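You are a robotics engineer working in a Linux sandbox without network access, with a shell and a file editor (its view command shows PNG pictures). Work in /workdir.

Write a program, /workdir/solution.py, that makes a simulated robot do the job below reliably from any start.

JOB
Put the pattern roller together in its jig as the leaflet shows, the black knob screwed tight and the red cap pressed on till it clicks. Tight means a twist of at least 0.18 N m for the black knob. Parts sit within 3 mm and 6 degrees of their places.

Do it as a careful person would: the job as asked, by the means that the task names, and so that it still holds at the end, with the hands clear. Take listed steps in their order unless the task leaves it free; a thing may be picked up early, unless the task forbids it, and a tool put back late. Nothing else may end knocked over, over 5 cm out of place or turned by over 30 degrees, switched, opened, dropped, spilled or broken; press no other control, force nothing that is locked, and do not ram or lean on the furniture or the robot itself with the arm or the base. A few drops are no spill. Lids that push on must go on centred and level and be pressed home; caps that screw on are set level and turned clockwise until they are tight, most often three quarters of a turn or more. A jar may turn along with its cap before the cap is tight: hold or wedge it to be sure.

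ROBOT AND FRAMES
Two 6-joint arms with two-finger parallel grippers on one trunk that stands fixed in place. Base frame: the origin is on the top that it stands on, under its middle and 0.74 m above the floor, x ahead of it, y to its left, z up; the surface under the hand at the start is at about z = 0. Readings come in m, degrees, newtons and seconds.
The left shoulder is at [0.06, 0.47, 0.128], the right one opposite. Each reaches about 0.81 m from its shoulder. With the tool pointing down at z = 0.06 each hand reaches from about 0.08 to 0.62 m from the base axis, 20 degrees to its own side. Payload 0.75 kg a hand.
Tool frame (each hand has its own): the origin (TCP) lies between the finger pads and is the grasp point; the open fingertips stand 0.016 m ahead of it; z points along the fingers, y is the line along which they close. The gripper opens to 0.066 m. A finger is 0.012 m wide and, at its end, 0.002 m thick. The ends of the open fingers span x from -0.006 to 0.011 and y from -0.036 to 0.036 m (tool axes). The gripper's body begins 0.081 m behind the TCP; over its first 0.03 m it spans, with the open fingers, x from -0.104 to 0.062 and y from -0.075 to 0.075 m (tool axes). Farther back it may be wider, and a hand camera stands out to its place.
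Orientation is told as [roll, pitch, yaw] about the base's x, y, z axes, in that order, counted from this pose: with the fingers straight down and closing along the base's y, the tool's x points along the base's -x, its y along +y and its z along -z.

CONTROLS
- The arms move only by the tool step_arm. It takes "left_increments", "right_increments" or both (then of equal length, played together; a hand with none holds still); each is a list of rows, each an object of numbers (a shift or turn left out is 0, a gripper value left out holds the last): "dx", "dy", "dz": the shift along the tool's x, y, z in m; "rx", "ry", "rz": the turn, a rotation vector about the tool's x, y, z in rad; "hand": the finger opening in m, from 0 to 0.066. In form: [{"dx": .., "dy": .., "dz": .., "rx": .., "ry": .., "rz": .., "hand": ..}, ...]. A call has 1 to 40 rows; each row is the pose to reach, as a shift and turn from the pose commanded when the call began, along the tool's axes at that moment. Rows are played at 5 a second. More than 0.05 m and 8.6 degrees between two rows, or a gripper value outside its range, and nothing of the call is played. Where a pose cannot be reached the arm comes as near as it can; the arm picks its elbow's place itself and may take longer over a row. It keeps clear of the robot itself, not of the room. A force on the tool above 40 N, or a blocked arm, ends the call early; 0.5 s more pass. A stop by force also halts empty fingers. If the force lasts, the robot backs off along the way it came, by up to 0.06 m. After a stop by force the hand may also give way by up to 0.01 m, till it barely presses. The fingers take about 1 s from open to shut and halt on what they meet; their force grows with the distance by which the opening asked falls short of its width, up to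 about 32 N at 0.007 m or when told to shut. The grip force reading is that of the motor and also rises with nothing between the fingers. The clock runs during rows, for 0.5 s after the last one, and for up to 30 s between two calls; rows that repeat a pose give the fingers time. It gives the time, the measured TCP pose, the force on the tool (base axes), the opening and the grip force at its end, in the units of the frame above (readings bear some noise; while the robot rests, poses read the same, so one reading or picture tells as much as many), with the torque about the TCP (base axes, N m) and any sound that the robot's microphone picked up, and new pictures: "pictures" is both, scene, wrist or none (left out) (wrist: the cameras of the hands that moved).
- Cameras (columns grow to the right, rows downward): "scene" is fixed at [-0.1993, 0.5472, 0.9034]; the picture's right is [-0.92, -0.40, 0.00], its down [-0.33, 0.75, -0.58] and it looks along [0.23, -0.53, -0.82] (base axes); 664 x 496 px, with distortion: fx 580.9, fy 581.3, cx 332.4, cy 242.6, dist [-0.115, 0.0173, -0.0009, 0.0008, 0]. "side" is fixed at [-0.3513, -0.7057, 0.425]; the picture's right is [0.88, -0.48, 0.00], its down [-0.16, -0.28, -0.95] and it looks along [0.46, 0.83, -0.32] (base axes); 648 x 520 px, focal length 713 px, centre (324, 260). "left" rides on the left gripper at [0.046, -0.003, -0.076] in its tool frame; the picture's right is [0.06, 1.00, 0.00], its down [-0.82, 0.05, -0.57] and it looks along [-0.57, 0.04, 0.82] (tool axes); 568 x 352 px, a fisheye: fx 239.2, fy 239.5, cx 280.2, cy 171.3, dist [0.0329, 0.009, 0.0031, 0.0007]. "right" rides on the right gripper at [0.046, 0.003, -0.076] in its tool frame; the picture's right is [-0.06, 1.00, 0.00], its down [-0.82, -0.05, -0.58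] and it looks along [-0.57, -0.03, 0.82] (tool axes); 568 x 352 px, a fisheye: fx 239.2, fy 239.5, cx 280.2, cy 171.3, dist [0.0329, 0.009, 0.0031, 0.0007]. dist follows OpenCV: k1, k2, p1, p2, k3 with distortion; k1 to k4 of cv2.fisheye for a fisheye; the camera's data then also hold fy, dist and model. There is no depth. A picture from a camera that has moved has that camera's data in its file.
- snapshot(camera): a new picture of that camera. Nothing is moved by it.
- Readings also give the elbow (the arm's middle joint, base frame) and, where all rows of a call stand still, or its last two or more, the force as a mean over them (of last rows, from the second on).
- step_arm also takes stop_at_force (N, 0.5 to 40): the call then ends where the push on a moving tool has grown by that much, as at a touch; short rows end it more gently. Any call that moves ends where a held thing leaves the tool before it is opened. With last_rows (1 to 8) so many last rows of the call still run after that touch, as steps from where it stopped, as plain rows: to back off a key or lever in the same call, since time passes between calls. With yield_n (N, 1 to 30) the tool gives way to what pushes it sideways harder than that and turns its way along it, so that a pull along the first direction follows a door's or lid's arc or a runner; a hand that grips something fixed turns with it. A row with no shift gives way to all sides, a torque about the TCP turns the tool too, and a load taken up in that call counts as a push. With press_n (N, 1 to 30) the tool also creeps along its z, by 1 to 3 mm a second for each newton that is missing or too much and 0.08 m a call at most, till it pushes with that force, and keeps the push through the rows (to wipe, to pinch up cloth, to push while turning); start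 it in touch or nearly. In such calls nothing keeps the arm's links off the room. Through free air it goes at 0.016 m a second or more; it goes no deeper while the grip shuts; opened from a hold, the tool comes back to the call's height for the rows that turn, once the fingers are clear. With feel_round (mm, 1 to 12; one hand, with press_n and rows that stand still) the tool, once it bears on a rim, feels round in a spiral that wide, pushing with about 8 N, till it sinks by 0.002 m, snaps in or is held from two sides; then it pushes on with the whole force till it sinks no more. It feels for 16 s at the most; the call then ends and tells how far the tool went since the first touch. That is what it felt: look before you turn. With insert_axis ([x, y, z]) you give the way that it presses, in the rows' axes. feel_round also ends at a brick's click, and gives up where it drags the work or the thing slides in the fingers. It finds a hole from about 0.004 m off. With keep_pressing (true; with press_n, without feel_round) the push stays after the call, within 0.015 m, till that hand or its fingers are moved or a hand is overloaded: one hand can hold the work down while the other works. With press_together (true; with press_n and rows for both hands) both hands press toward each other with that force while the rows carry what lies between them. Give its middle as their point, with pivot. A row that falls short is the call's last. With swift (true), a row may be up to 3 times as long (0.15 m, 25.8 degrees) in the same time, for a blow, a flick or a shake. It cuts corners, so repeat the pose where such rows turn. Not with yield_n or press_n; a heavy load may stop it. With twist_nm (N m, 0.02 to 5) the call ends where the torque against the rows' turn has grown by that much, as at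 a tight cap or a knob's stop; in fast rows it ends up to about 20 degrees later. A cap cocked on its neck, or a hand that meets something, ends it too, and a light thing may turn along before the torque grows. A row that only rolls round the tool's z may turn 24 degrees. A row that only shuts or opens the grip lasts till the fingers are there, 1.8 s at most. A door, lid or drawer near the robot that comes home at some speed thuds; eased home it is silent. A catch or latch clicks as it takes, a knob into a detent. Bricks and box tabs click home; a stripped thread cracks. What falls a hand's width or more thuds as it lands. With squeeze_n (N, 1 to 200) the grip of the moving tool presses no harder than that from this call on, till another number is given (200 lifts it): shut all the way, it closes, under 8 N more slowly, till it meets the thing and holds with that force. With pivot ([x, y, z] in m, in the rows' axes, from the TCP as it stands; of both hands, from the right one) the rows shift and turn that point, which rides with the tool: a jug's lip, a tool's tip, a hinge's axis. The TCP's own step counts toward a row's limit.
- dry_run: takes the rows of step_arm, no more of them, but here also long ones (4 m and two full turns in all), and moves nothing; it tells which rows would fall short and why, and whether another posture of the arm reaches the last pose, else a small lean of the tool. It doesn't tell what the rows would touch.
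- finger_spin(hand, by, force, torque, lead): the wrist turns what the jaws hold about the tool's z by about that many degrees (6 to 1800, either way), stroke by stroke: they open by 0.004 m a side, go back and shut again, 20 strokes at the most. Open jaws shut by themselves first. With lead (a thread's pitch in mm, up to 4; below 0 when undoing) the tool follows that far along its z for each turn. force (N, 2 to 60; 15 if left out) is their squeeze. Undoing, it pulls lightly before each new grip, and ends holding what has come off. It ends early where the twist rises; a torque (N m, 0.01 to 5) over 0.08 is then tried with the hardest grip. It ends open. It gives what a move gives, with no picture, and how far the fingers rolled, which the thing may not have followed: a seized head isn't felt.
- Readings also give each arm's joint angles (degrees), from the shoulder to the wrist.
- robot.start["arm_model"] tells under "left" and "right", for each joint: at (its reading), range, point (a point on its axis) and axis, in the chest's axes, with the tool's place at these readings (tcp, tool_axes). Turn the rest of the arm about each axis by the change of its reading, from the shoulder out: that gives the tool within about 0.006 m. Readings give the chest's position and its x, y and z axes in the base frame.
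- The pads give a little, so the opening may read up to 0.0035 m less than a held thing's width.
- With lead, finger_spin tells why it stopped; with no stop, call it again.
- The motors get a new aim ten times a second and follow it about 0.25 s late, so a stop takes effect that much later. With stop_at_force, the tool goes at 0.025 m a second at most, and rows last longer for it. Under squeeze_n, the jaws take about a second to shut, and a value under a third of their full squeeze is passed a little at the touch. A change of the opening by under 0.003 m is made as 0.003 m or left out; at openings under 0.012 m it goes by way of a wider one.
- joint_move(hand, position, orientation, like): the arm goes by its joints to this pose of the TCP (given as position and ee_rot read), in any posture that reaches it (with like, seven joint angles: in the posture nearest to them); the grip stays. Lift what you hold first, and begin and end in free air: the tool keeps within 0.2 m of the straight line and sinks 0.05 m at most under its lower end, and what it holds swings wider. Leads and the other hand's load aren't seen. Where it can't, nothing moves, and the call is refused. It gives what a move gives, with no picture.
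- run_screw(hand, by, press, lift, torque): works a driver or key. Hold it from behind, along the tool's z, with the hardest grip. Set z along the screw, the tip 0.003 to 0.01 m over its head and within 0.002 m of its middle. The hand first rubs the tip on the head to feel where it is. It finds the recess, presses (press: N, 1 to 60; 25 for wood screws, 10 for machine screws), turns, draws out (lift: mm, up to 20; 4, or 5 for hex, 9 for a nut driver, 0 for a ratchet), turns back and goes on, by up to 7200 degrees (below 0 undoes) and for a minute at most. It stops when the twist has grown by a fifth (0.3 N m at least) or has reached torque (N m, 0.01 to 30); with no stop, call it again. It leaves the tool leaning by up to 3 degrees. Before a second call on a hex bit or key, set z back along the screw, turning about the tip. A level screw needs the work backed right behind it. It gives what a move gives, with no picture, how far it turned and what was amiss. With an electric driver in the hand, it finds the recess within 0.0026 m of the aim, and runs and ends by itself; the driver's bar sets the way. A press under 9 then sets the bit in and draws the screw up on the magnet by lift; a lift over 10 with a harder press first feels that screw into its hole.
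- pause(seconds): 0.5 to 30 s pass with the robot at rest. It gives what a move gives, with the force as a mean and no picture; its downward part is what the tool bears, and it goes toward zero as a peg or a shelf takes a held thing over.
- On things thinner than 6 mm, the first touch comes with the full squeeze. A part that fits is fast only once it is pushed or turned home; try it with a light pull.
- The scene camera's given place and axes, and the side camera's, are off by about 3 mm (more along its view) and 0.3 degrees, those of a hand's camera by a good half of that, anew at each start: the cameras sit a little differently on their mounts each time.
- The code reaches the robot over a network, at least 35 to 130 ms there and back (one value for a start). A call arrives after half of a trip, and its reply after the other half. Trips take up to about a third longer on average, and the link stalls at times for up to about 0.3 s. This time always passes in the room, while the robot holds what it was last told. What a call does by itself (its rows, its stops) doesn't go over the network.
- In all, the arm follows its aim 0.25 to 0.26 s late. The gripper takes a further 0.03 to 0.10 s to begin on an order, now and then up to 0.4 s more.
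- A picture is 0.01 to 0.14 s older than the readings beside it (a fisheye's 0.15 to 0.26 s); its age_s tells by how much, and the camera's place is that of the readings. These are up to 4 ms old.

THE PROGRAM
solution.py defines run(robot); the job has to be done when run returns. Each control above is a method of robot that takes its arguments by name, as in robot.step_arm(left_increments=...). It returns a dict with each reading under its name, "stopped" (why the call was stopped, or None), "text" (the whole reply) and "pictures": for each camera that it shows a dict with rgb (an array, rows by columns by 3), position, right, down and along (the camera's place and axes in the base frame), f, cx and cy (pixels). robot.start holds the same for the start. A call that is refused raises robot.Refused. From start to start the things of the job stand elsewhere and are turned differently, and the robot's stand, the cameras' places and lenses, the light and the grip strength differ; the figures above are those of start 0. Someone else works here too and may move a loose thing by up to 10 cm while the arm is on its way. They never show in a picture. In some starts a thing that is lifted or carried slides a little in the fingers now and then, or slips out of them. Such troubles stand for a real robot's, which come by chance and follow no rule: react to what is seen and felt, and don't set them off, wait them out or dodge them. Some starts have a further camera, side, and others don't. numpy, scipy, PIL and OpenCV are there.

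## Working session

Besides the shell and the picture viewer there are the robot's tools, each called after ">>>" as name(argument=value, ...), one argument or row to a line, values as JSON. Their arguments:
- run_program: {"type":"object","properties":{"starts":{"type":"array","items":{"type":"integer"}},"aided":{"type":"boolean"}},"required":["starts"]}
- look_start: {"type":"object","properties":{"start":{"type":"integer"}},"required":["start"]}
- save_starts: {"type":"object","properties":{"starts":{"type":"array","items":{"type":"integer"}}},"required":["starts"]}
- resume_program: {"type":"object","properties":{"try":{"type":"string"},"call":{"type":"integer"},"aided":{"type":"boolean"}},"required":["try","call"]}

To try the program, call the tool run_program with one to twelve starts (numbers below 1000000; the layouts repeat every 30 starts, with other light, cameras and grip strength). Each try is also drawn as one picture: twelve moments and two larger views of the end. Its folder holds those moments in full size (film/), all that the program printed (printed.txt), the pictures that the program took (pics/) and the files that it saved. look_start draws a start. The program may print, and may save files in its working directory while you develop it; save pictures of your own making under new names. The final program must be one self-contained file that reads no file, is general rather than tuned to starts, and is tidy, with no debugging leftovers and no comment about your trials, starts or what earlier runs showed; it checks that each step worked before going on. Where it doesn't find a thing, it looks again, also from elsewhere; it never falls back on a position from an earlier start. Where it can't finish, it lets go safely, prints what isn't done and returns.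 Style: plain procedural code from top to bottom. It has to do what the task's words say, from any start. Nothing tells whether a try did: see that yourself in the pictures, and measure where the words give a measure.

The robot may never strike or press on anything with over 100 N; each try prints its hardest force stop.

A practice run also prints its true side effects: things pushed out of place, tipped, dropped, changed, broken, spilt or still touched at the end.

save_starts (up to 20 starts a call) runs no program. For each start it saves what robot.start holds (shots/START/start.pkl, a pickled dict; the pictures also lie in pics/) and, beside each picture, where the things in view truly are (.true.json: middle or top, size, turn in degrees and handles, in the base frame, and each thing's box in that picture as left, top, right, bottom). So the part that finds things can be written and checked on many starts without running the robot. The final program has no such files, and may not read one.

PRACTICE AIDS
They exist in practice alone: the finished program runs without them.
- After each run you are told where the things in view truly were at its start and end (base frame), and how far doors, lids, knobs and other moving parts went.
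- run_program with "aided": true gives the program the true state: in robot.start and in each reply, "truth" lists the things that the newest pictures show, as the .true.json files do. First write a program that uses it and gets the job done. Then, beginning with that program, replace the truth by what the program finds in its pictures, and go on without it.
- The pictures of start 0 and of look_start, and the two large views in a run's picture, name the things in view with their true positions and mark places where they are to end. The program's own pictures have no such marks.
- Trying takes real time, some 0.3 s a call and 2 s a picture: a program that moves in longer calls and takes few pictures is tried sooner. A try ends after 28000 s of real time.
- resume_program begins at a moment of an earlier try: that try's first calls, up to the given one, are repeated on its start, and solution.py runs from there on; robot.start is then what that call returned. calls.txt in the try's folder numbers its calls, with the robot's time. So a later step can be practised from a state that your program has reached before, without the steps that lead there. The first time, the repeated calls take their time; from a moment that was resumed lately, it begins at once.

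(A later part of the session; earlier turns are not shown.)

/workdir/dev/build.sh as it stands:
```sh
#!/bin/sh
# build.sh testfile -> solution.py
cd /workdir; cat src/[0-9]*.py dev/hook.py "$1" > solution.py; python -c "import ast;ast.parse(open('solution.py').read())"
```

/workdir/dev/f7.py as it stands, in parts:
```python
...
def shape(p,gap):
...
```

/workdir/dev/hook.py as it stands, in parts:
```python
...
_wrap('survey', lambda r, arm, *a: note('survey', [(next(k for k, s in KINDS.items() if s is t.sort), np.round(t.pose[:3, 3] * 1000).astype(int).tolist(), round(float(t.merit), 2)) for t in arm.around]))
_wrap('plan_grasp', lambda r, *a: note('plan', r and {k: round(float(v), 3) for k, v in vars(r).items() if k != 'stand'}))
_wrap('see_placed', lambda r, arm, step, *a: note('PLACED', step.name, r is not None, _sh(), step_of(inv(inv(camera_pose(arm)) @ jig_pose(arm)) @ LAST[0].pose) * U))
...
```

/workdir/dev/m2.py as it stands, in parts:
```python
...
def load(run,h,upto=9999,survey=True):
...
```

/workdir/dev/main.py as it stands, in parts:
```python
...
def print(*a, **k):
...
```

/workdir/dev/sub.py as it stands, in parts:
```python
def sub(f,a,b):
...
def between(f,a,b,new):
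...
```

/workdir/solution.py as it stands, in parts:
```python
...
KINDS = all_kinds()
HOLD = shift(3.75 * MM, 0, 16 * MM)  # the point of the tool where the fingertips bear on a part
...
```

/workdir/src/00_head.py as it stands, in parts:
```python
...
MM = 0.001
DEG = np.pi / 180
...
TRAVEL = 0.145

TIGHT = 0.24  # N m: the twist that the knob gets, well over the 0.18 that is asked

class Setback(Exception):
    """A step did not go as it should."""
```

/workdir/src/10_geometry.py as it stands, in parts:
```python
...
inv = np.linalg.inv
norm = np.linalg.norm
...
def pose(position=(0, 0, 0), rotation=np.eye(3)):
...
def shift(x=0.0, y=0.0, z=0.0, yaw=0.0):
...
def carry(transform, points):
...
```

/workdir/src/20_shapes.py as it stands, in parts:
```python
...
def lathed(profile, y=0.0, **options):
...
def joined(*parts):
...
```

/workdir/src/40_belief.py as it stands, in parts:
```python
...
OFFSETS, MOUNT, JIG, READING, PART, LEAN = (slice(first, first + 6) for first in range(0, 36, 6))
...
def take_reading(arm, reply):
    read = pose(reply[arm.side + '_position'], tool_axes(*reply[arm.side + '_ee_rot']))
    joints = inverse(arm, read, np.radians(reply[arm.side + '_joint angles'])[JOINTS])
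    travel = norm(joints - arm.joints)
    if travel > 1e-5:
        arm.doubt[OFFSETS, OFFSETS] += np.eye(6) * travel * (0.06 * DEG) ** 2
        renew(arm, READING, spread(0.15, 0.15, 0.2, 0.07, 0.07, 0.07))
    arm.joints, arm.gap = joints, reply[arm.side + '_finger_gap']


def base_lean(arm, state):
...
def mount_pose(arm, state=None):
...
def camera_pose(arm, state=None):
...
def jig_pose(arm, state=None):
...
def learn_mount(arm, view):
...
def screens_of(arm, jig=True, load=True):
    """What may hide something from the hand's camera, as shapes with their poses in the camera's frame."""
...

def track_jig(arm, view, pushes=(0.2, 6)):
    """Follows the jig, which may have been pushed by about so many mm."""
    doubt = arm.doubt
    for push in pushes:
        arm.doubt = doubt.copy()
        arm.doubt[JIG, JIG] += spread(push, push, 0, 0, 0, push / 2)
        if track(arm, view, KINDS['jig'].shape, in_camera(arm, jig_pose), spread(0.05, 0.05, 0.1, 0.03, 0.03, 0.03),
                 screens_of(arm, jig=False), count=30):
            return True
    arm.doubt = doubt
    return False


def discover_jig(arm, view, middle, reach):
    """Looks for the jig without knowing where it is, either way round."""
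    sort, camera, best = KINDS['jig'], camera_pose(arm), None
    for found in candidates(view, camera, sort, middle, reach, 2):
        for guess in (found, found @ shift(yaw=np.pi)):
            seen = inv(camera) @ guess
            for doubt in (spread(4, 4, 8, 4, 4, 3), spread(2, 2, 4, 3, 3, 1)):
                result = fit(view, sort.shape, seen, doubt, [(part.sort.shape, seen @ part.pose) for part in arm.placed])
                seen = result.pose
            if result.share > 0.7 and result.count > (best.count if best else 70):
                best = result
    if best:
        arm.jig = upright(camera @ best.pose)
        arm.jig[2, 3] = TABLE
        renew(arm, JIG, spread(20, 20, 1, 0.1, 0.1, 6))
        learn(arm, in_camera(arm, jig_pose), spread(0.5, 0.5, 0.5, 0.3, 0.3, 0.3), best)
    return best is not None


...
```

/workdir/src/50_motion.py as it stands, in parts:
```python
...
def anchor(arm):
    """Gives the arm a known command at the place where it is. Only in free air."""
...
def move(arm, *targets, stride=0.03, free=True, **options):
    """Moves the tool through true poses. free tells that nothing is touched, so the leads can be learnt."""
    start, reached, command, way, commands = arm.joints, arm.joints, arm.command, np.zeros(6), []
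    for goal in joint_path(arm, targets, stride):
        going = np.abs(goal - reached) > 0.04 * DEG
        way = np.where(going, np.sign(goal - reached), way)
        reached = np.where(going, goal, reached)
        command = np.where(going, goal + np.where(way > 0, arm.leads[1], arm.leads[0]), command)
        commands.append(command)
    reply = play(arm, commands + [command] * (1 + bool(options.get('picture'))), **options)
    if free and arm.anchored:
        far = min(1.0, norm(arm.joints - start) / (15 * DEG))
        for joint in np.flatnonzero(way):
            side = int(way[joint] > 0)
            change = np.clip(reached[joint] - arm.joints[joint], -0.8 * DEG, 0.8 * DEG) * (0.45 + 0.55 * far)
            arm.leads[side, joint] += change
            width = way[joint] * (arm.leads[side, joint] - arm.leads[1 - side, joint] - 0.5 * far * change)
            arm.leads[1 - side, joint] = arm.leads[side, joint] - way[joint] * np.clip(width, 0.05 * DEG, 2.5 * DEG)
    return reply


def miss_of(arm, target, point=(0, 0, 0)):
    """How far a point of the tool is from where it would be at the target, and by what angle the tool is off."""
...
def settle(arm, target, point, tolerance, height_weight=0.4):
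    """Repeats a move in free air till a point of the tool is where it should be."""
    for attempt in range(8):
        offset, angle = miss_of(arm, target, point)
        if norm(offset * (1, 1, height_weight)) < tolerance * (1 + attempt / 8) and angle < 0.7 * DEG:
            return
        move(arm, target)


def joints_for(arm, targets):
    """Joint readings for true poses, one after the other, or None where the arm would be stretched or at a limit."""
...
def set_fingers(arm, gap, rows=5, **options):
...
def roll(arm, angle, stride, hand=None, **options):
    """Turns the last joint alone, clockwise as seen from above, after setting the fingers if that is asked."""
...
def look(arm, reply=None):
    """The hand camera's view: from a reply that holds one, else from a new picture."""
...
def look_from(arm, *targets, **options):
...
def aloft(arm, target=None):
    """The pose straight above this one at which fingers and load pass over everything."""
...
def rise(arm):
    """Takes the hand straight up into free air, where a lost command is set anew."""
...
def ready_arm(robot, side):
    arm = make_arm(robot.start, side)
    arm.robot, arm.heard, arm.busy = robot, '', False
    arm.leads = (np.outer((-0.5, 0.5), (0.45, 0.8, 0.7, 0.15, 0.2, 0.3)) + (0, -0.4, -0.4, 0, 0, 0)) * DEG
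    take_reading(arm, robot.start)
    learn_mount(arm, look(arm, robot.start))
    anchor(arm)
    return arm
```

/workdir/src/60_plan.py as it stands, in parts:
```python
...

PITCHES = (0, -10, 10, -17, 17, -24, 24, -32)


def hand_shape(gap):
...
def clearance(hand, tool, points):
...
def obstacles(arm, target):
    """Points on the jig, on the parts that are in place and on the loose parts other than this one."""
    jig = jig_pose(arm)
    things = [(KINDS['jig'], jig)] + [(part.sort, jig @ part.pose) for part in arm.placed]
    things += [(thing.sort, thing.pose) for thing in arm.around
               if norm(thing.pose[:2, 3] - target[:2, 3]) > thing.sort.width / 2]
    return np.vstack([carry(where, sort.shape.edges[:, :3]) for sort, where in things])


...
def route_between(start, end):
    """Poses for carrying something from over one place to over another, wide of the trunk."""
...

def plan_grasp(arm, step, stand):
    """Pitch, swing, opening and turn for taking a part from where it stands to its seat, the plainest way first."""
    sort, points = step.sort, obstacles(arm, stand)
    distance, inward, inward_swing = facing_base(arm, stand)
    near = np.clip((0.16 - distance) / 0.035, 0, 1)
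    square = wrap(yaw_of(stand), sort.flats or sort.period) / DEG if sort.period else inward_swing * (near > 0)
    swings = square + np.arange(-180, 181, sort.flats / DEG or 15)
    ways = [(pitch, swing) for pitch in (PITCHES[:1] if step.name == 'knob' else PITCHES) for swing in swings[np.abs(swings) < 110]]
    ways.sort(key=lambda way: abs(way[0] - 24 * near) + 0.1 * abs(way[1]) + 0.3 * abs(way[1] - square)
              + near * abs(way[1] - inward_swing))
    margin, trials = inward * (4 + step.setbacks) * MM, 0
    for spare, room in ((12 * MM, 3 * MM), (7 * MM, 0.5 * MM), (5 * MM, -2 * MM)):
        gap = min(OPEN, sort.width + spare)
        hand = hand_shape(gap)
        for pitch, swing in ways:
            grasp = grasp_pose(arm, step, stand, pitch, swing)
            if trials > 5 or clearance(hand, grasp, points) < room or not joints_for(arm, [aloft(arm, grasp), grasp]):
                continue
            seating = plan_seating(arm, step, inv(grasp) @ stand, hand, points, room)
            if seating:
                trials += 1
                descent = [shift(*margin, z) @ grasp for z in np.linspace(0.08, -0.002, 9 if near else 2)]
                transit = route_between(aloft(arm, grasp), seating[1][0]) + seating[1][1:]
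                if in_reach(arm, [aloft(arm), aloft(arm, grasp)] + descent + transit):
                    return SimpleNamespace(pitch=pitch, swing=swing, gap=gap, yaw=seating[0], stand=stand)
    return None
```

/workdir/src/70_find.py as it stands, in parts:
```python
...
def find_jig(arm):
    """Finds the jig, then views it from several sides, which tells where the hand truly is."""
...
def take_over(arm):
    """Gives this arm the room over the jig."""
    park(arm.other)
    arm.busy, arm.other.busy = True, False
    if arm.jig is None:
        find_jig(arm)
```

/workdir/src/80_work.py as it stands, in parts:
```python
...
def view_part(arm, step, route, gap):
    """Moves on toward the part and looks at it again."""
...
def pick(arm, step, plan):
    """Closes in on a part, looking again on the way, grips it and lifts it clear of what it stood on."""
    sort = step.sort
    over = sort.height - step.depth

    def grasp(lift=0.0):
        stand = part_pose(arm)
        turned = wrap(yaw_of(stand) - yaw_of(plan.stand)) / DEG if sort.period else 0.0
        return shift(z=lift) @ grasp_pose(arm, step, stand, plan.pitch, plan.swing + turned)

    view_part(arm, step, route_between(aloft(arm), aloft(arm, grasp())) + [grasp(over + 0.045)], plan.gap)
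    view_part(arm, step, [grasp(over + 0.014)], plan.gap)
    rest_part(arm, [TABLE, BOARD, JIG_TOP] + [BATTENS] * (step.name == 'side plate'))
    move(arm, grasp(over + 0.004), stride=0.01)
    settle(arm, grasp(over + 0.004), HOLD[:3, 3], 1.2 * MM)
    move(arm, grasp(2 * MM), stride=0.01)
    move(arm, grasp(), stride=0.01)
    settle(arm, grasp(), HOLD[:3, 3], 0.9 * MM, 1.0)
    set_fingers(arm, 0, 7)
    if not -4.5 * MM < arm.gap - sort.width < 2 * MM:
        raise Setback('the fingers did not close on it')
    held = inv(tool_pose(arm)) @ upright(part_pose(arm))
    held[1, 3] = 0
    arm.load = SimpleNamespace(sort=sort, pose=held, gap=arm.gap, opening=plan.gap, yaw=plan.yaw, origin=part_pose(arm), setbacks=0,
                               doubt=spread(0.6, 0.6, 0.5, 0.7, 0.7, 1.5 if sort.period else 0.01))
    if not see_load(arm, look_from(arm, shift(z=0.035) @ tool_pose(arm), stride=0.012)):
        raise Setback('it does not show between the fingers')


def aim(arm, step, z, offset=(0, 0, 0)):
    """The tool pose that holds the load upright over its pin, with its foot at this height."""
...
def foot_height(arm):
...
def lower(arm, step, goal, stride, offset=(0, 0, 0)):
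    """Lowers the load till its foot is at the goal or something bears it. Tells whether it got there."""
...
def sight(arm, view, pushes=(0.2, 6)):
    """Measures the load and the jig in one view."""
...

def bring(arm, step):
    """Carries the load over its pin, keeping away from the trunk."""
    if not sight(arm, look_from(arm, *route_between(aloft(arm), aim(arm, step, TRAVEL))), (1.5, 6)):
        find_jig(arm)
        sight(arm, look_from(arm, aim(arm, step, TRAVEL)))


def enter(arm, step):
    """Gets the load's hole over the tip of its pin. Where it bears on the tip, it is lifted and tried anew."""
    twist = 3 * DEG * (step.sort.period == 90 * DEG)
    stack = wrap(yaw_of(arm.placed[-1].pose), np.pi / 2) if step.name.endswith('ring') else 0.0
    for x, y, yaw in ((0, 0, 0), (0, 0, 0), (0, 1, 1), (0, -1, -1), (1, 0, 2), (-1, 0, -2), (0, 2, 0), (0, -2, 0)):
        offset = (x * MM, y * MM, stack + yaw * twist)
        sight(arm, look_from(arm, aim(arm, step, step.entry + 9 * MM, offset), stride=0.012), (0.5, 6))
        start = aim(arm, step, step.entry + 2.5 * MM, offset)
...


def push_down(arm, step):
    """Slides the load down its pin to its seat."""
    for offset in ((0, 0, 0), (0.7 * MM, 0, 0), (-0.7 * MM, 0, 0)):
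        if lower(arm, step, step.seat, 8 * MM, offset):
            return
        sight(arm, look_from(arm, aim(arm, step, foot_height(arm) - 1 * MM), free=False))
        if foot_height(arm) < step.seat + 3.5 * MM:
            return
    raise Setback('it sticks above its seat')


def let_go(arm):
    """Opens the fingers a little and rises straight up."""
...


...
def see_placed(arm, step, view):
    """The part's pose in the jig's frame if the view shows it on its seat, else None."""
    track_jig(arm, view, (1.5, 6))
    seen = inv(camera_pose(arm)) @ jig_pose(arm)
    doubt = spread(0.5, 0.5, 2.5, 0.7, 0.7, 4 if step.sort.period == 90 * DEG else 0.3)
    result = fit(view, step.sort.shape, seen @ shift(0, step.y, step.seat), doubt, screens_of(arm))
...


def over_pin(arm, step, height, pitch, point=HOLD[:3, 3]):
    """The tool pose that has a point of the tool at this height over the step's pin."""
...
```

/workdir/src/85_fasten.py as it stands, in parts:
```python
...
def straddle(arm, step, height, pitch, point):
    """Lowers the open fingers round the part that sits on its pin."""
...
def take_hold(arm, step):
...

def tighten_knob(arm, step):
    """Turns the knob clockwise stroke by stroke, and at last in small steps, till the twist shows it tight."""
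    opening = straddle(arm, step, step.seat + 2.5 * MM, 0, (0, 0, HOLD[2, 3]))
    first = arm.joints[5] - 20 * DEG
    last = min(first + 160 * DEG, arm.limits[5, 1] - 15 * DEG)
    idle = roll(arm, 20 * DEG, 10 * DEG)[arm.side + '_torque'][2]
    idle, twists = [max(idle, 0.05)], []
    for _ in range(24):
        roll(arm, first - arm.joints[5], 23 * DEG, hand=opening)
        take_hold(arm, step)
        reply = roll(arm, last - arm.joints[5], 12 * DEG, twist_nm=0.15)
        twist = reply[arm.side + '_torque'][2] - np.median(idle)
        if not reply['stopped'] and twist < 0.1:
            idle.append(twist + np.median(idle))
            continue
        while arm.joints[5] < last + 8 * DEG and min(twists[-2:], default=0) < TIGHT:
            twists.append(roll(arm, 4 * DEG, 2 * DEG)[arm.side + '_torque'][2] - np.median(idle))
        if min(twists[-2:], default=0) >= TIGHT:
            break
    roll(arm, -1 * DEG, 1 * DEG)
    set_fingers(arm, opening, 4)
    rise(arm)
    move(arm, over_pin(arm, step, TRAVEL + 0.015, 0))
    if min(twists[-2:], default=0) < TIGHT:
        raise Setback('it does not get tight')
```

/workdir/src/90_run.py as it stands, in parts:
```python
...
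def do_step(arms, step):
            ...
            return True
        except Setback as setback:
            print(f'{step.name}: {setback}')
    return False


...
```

```bash
cd /workdir && cp -r src dev/src_ctx4 && python - <<'E'
import sys; sys.path.insert(0,'dev')
from sub import sub, between
# contact awareness
sub('src/40_belief.py', "    arm.joints, arm.gap = joints, reply[arm.side + '_finger_gap']\n",
 "    arm.joints, arm.gap = joints, reply[arm.side + '_finger_gap']\n    arm.borne = reply[arm.side + '_contact_force'][2] > BORNE\n")
sub('src/00_head.py', "TIGHT = 0.24", "BORNE = 7.0  # N: an upward force that the joints' friction alone does not show\nTIGHT = 0.24")
sub('src/50_motion.py', "    if free and arm.anchored:\n", "    if free and arm.anchored and not arm.borne:\n")
sub('src/50_motion.py', '''    """Repeats a move in free air till a point of the tool is where it should be."""''', '''    """Repeats a move till a point of the tool is where it should be, or the tool bears on something."""''')
sub('src/50_motion.py', "        if norm(offset * (1, 1, height_weight)) < tolerance * (1 + attempt / 8) and angle < 0.7 * DEG:\n",
 "        if arm.borne or norm(offset * (1, 1, height_weight)) < tolerance * (1 + attempt / 8) and angle < 0.7 * DEG:\n")
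# pick
sub('src/80_work.py', """    view_part(arm, step, route_between(aloft(arm), aloft(arm, grasp())) + [grasp(over + 0.045)], plan.gap)
    view_part(arm, step, [grasp(over + 0.014)], plan.gap)
""", """    first = plan.aside @ grasp(over + 0.045)
    view_part(arm, step, route_between(aloft(arm), aloft(arm, first)) + [first], plan.gap)
    view_part(arm, step, [grasp(over + 0.035), grasp(over + 0.014)], plan.gap)
""")
sub('src/80_work.py', """    move(arm, grasp(2 * MM), stride=0.01)
    move(arm, grasp(), stride=0.01)
    settle(arm, grasp(), HOLD[:3, 3], 0.9 * MM, 1.0)
    set_fingers(arm, 0, 7)
""", """    move(arm, grasp(2.5 * MM), stride=0.01)
    for _ in range(3):
        if arm.borne:
            arm.state[PART.start + 2] += miss_of(arm, grasp(), HOLD[:3, 3])[0][2] + 2 * MM
        move(arm, grasp(), stride=0.01)
        settle(arm, grasp(), HOLD[:3, 3], 0.9 * MM, 1.0)
        if not arm.borne:
            break
    set_fingers(arm, 0, 7)
""")
# plan
sub('src/60_plan.py', '''    """Points on the jig, on the parts that are in place and on the loose parts other than this one."""''',
 '''    """Points on the arm's own base, the jig, the parts that are in place and the loose parts other than this one."""''')
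sub('src/60_plan.py', "    things = [(KINDS['jig'], jig)] + [(part.sort, jig @ part.pose) for part in arm.placed]\n    things += [(thing.sort, thing.pose) for thing in arm.around\n",
 "    things = [(ARM_BASE, shift(*arm.points[0, :2])), (KINDS['jig'].shape, jig)]\n    things += [(part.sort.shape, jig @ part.pose) for part in arm.placed]\n    things += [(thing.sort.shape, thing.pose) for thing in arm.around\n")
sub('src/60_plan.py', "    return np.vstack([carry(where, sort.shape.edges[:, :3]) for sort, where in things])", "    return np.vstack([carry(where, shape.edges[:, :3]) for shape, where in things])")
sub('src/60_plan.py', "PITCHES = (0, -10, 10, -17, 17, -24, 24, -32)\n", "PITCHES = (0, -10, 10, -17, 17, -24, 24, -32)\nARM_BASE = joined(lathed([(50, 0), (50, 130)], spacing=0.02), lathed([(30, 130), (30, 190)], spacing=0.02))\n")
sub('src/60_plan.py', "trials > 5", "trials > 11")
sub('src/60_plan.py', """                descent = [shift(*margin, z) @ grasp for z in np.linspace(0.08, -0.002, 9 if near else 2)]
""", """                above = shift(z=sort.height - step.depth + 0.045) @ grasp
                aside = side_step(arm, hand, above, inward, points)
                descent = [aside @ above] + [shift(*margin, z) @ grasp for z in np.linspace(0.08, -0.002, 9 if near else 2)]
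""")
sub('src/60_plan.py', "gap=gap, yaw=seating[0], stand=stand)", "gap=gap, yaw=seating[0], stand=stand, aside=aside)")
sub('src/60_plan.py', "def plan_grasp(arm, step, stand):", '''def side_step(arm, hand, tool, inward, points):
    """A shift round the arm's base that has room at this pose. A look from there shows how far off a part is."""
    way = 0.03 * np.array([inward[1], -inward[0]]) * np.sign(inward[1])
    for aside in (shift(*way), shift(*-way)):
        if clearance(hand, aside @ tool, points) > 8 * MM and joints_for(arm, [aside @ tool]):
            return aside
    return shift()


def plan_grasp(arm, step, stand):''')
sub('dev/hook.py', "if k != 'stand'}", "if k not in ('stand', 'aside')}, r and r.aside[:2, 3] * 1000")
# jig tracking
sub('src/40_belief.py', "screens_of(arm, jig=False), count=30):", "screens_of(arm, jig=False), share=0.55, count=18):")
sub('src/40_belief.py', "    sort, camera, best = KINDS['jig'], camera_pose(arm), None\n", "    sort, camera, best = KINDS['jig'], camera_pose(arm), None\n    held = [(arm.load.sort.shape, inv(mount_pose(arm)) @ arm.load.pose)] if arm.load else []\n")
sub('src/40_belief.py', "seen, doubt, [(part.sort.shape, seen @ part.pose) for part in arm.placed])", "seen, doubt, held + [(part.sort.shape, seen @ part.pose) for part in arm.placed])")
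sub('src/40_belief.py', "if result.share > 0.7 and", "if result.share > 0.65 and")
between('src/80_work.py', "def bring(arm, step):", "def enter(arm, step):", '''def bring(arm, step):
    """Carries the load over its pin, keeping away from the trunk. Where it hides the jig, looks from beside it."""
    for x, y in ((0, 0), (0.05, 0.02), (0, 0.06)):
        spot = shift(x, y * arm.sign) @ aim(arm, step, TRAVEL)
        if joints_for(arm, [spot]) and sight(arm, look_from(arm, *route_between(aloft(arm), spot)), (1.5, 6)):
            break
    else:
        find_jig(arm)
    if x or y:
        sight(arm, look_from(arm, aim(arm, step, TRAVEL)))


''')
between('src/80_work.py', "def push_down(arm, step):", "def let_go(arm):", '''def push_down(arm, step):
    """Slides the load down its pin to its seat, or as far as it goes."""
    for offset in ((0, 0, 0), (0.7 * MM, 0, 0), (-0.7 * MM, 0, 0)):
        if lower(arm, step, step.seat, 8 * MM, offset):
            return
        sight(arm, look_from(arm, aim(arm, step, foot_height(arm) - 1 * MM), free=False))
        if foot_height(arm) < step.seat + 3.5 * MM:
            return


''')
between('src/85_fasten.py', "def tighten_knob(arm, step):", None, '''def tighten_knob(arm, step):
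    """Turns the knob clockwise stroke by stroke, and at last in small steps, till the twist has twice shown it tight."""
    opening, torque = straddle(arm, step, step.seat + 2.5 * MM, 0, (0, 0, HOLD[2, 3])), arm.side + '_torque'
    first = arm.joints[5] - 20 * DEG
    last = min(first + 160 * DEG, arm.limits[5, 1] - 15 * DEG)
    idle, firm = [max(0.05, roll(arm, 20 * DEG, 10 * DEG)[torque][2])], 0
    for _ in range(24):
        roll(arm, first - arm.joints[5], 23 * DEG, hand=opening)
        take_hold(arm, step)
        reply = roll(arm, last - arm.joints[5], 12 * DEG, twist_nm=0.15)
        if not reply['stopped'] and reply[torque][2] < np.median(idle) + 0.1:
            idle.append(reply[torque][2])
            continue
        while firm < 2 and arm.joints[5] < last + 8 * DEG:
            firm += roll(arm, 4 * DEG, 2 * DEG)[torque][2] >= np.median(idle) + TIGHT
        if firm == 2:
            break
    roll(arm, -1 * DEG, 1 * DEG)
    set_fingers(arm, opening, 4)
    rise(arm)
    move(arm, over_pin(arm, step, TRAVEL + 0.015, 0))
    if firm < 2:
        raise Setback('it does not get tight')


''')
E
cat dev/lib.py; grep -n "PLACED" runs/023_start3[2458]/trace.txt | sed 's/  */ /g' | cut -c10-140
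```

```text
import glob, pickle, sys, json
for f in sorted(glob.glob('/workdir/src/[0-7]*.py')): exec(compile(open(f).read(), f, 'exec'))
def camT(p): return pose(p['position'], Rotation.from_matrix(np.stack([p['right'],p['down'],p['along']],1)).as_matrix())
def toolT(r,h): return pose(r[h+'_position'], tool_axes(*r[h+'_ee_rot']))
def draw(rgb, fits, S=2):
    im=cv2.resize(np.ascontiguousarray(rgb[:,:,::-1]),None,fx=S,fy=S,interpolation=cv2.INTER_CUBIC)
    for f in fits:
        if not f.count: continue
        for q,m,w in zip(f.edges.pixels,f.miss,f.found):
            cv2.circle(im,(int(((q[0]+.5)*S-.5)*16),int(((q[1]+.5)*S-.5)*16)),12,(0,255,0) if abs(m)<1 and w>.25 else (0,0,255),-1,cv2.LINE_AA,4)
    return im
def sheet(ims, cols, out='/workdir/dev/a.png'):
    H=max(a.shape[0] for a in ims); W=max(a.shape[1] for a in ims)
    ims=[cv2.copyMakeBorder(a,0,H-a.shape[0],0,W-a.shape[1],cv2.BORDER_CONSTANT) for a in ims]
    while len(ims)%cols: ims.append(np.zeros_like(ims[0]))
    cv2.imwrite(out,np.vstack([np.hstack(ims[i:i+cols]) for i in range(0,len(ims),cols)]))
np.set_printoptions(suppress=True, linewidth=200, precision=2)
def mkview(r,h,mount=None):
    p=r['pictures'][h]
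    if mount is None: mount=inv(toolT(r,h))@camT(p)
    return SimpleNamespace(lens=p,image=cv2.GaussianBlur(np.float32(p['rgb']),(0,0),0.6),clear=clear_part(p,mount,r[h+'_finger_gap']))
def mkarm(start,h):
    m=start['arm_model'][h]; c=np.array(start['chest position']); I=[0,1,3,4,5,6]
    ax=np.array(m['axis'])[I]; ax/=norm(ax,axis=1,keepdims=True)
    return SimpleNamespace(zero=np.radians(m['at'])[I],points=np.array(m['point'])[I]+c,axes=ax,tool_at_zero=pose(np.array(m['tcp'])+c,Rotation.from_matrix(np.array(m['tool_axes']).T).as_matrix()))
def rq(r,h): return np.radians(r[h+'_joint angles'])[[0,1,3,4,5,6]]
U=np.array([1000,1000,1000,57.3,57.3,57.3])
NAMES={'blue wave ring':'blue ring','orange diamond ring':'orange ring','teal bubble ring':'teal ring','red zigzag ring':'red ring','brass collar':'collar','square core':'core','ink roller':'ink roller','wooden grip':'grip','side plate':'side plate','black knob':'knob','red axle cap':'red cap'}
def truths(r):
    t=r.get('truth',[]); return [(NAMES[x['name']],x) for x in (t['things'] if isinstance(t,dict) else t) if x['name'] in NAMES]
def plot(series, W=620, H=420, title=''):
    im=np.full((H,W,3),255,np.uint8); allx=np.concatenate([s[0] for s in series]); ally=np.concatenate([s[1] for s in series])
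    x0,x1,y0,y1=allx.min(),allx.max()+1e-9,ally.min(),ally.max()+1e-9
    f=lambda x,y:(int(45+(x-x0)/(x1-x0)*(W-55)),int(H-25-(y-y0)/(y1-y0)*(H-45)))
    for y in np.linspace(y0,y1,6): cv2.line(im,f(x0,y),f(x1,y),(230,230,230)); cv2.putText(im,'%.2f'%y,(0,f(x0,y)[1]),0,.4,(0,0,0))
    for x in np.linspace(x0,x1,5): cv2.putText(im,'%.2f'%x,(f(x,y0)[0]-25,H-5),0,.4,(0,0,0))
    for (x,y),c in zip(series,[(0,0,220),(0,150,0),(220,0,0),(0,160,220),(200,0,200),(0,0,0),(128,128,128)]):
        P=np.array([f(a,b) for a,b in zip(x,y)]); cv2.polylines(im,[P],False,c,1,cv2.LINE_AA)
        for p in P: cv2.circle(im,tuple(map(int,p)),2,c,-1)
    cv2.putText(im,title,(60,15),0,.5,(0,0,0)); return im
start32/trace.txt:48:37 PLACED collar True 0.95/81 [-0.4 57.4 37.9 0.3 -0.2 0. ]
start32/trace.txt:104:79 PLACED core True 0.78/69 [-0.4 57.2 40. -0.2 0. -0.6]
start32/trace.txt:141:105 PLACED blue ring True 0.88/51 [ 0.3 57.5 39.3 -0.2 0.1 -0.4]
start32/trace.txt:175:128 PLACED orange ring True 0.80/48 [-0.1 57.3 54.5 0.3 0.3 0. ]
start32/trace.txt:210:152 PLACED teal ring True 0.88/53 [-0.5 57.5 66.1 0.3 -0.2 -0. ]
start32/trace.txt:243:174 PLACED red ring True 0.92/55 [ 0.4 57.2 79.8 0.3 0.2 -0. ]
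start32/trace.txt:291:208 PLACED collar True 0.88/85 [ 0.5 57.6 98.4 -0.5 -0.2 0. ]
start32/trace.txt:336:240 PLACED grip True 0.87/124 [ -0.3 -57.1 30.8 0. -0.2 0. ]
start32/trace.txt:400:289 PLACED ink roller True 0.90/147 [-0.2 16.9 30.6 0.5 -0.3 0. ]
start32/trace.txt:434:311 PLACED side plate True 0.97/133 [ -0.7 -0.1 102.1 -0.5 -0.1 0.2]
start32/trace.txt:465:330 PLACED red cap True 0.88/53 [ 0. 56.4 110.6 0.4 -0.3 0. ]
start32/trace.txt:513:369 PLACED knob True 0.77/97 [ 0.2 -58.5 114.2 0.2 -1. -0. ]
start34/trace.txt:48:37 PLACED collar True 0.98/84 [-0.4 57.2 36.1 0.3 0. -0. ]
start34/trace.txt:97:72 PLACED core True 0.77/62 [ 0.7 57.3 39.1 -0. -0.3 1.5]
start34/trace.txt:137:101 PLACED blue ring True 0.96/52 [ 0.2 56.6 40.8 0.4 0.2 0. ]
start34/trace.txt:170:123 PLACED orange ring True 0.98/59 [ 0.2 56.7 54.4 0.5 0.2 0. ]
start34/trace.txt:204:146 PLACED teal ring True 0.97/58 [-0.3 56.5 67.3 0.6 -0.2 -0. ]
start34/trace.txt:237:168 PLACED red ring True 0.98/62 [ 0.1 56.6 80.8 0.1 0.5 -0.1]
start34/trace.txt:286:203 PLACED collar True 0.97/95 [ 0.1 57.6 97.4 -0.1 -0.5 0. ]
start34/trace.txt:330:234 PLACED grip True 0.83/116 [ 0.5 -57.3 30.1 0.1 0.1 0. ]
start34/trace.txt:371:264 PLACED ink roller True 0.90/139 [ 0.7 18.5 30.7 0.5 -0.2 -0. ]
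start34/trace.txt:416:294 PLACED side plate True 0.99/136 [ 0.2 0.9 102.2 -1. -0. -0.3]
start34/trace.txt:490:350 PLACED red cap True 0.88/53 [ 0.1 57.1 110.1 0.4 -0.5 0. ]
start34/trace.txt:529:380 PLACED knob True 0.75/94 [ 0.3 -57.4 115.5 -0.1 -0.4 0. ]
start35/trace.txt:50:37 PLACED collar True 0.99/85 [-0.2 57.3 37.4 0.7 0.2 0. ]
start35/trace.txt:101:74 PLACED core True 0.84/80 [-0.3 56.6 40. 0.3 -0.1 0. ]
start35/trace.txt:137:99 PLACED blue ring True 0.96/53 [ 0.8 56.7 40.7 0.3 0.6 -4.5]
start35/trace.txt:184:133 PLACED orange ring True 0.95/58 [-0.6 57.3 53.2 0.2 -0.1 -0.4]
start35/trace.txt:215:153 PLACED teal ring True 0.90/54 [-0.6 56.8 66.9 0.2 -0.2 -0. ]
start35/trace.txt:245:172 PLACED red ring True 0.94/59 [-0.1 56.6 80.6 0.2 0.1 -1.8]
start35/trace.txt:296:209 PLACED collar True 0.90/88 [-0.1 57.4 96.9 -0.3 -0.4 0. ]
start35/trace.txt:343:245 PLACED grip True 0.87/118 [ 0.2 -57.4 30.4 -0.2 -0.3 -0. ]
start35/trace.txt:386:277 PLACED ink roller True 0.92/144 [-0.1 18.4 30.4 0.2 -0.5 -0. ]
start35/trace.txt:422:302 PLACED side plate True 1.00/147 [ 0.1 1.5 101.7 -0.5 -0.1 0.1]
start35/trace.txt:460:328 PLACED red cap True 0.97/58 [ 0.2 56.5 111. 0.5 -0.1 0. ]
start35/trace.txt:499:358 PLACED knob True 0.74/93 [ 0.2 -57.7 115.7 -0.1 -0.7 0. ]
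start38/trace.txt:54:43 PLACED collar True 0.95/81 [-0. 57.3 38.6 0.2 0.2 0. ]
start38/trace.txt:104:79 PLACED core True 0.78/63 [-0.4 57.1 38.9 -0. 0.1 0.7]
start38/trace.txt:141:105 PLACED blue ring True 0.95/54 [ 1. 56.8 39.1 0.3 0.2 0.5]
start38/trace.txt:184:134 PLACED orange ring True 0.93/65 [ 0.7 57.3 54. 0.6 -0. -0. ]
start38/trace.txt:218:157 PLACED teal ring True 0.93/65 [-0.2 57.7 66.3 0.4 -0. 0.5]
start38/trace.txt:256:184 PLACED red ring True 0.97/58 [ 0.3 57.2 80.6 0.2 0.2 0. ]
start38/trace.txt:304:218 PLACED collar True 0.95/93 [ 0.3 57.8 97.5 -0.4 -0.5 -0. ]
start38/trace.txt:352:253 PLACED grip True 0.93/125 [ 0.2 -56.9 30.3 -0.1 -0.4 0. ]
start38/trace.txt:393:283 PLACED ink roller True 0.88/139 [-0.1 18.4 31. 0.4 -0.7 -0. ]
start38/trace.txt:425:304 PLACED side plate True 1.00/132 [ -0.2 0.9 101.8 -0.7 0. -0. ]
start38/trace.txt:466:333 PLACED red cap True 0.97/58 [ -0.1 56.8 110.8 0.4 -0.3 -0. ]
start38/trace.txt:502:360 PLACED knob True 0.79/100 [ 0.1 -58. 115.1 -0.3 -0.9 -0. ]
```

```bash
cd /workdir && python - <<'E'
import sys; sys.path.insert(0,'dev')
from sub import sub, between
sub('src/40_belief.py', "def track_jig(arm, view, pushes=(0.2, 6)):", "def track_jig(arm, view, pushes=(0.2, 6), screens=()):")
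sub('src/40_belief.py', "screens_of(arm, jig=False), share=0.55, count=18):", "[*screens_of(arm, jig=False), *screens], share=0.55, count=18):")
sub('src/80_work.py', """    track_jig(arm, view, (1.5, 6))
    seen = inv(camera_pose(arm)) @ jig_pose(arm)
""", """    track_jig(arm, view, (1.5, 6), [(step.sort.shape, inv(camera_pose(arm)) @ jig_pose(arm) @ shift(0, step.y, step.seat))])
    seen = inv(camera_pose(arm)) @ jig_pose(arm)
""")
sub('src/50_motion.py', """    learn_mount(arm, look(arm, robot.start))
    anchor(arm)
""", """    arm.command, arm.anchored = arm.joints + arm.leads.mean(0), False
    learn_mount(arm, look(arm, robot.start))
""")
sub('src/70_find.py', "    arm.busy, arm.other.busy = True, False\n", "    arm.busy, arm.other.busy = True, False\n    rise(arm)\n")
sub('src/00_head.py', '''    """A step did not go as it should."""
''', '''    """A step did not go as it should."""


TROUBLE = (Setback, np.linalg.LinAlgError)
''')
sub('src/90_run.py', "        except Setback as setback:\n            print(f'{step.name}", "        except TROUBLE as setback:\n            print(f'{step.name}")
sub('src/90_run.py', "            except Setback as setback:\n                print(f'{arm.side}", "            except TROUBLE as setback:\n                print(f'{arm.side}")
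E
sh dev/build.sh dev/main.py; python - <<'E'
exec(open('/workdir/dev/lib.py').read())
print(len(ARM_BASE.edges))
E
```

```text
1140
```

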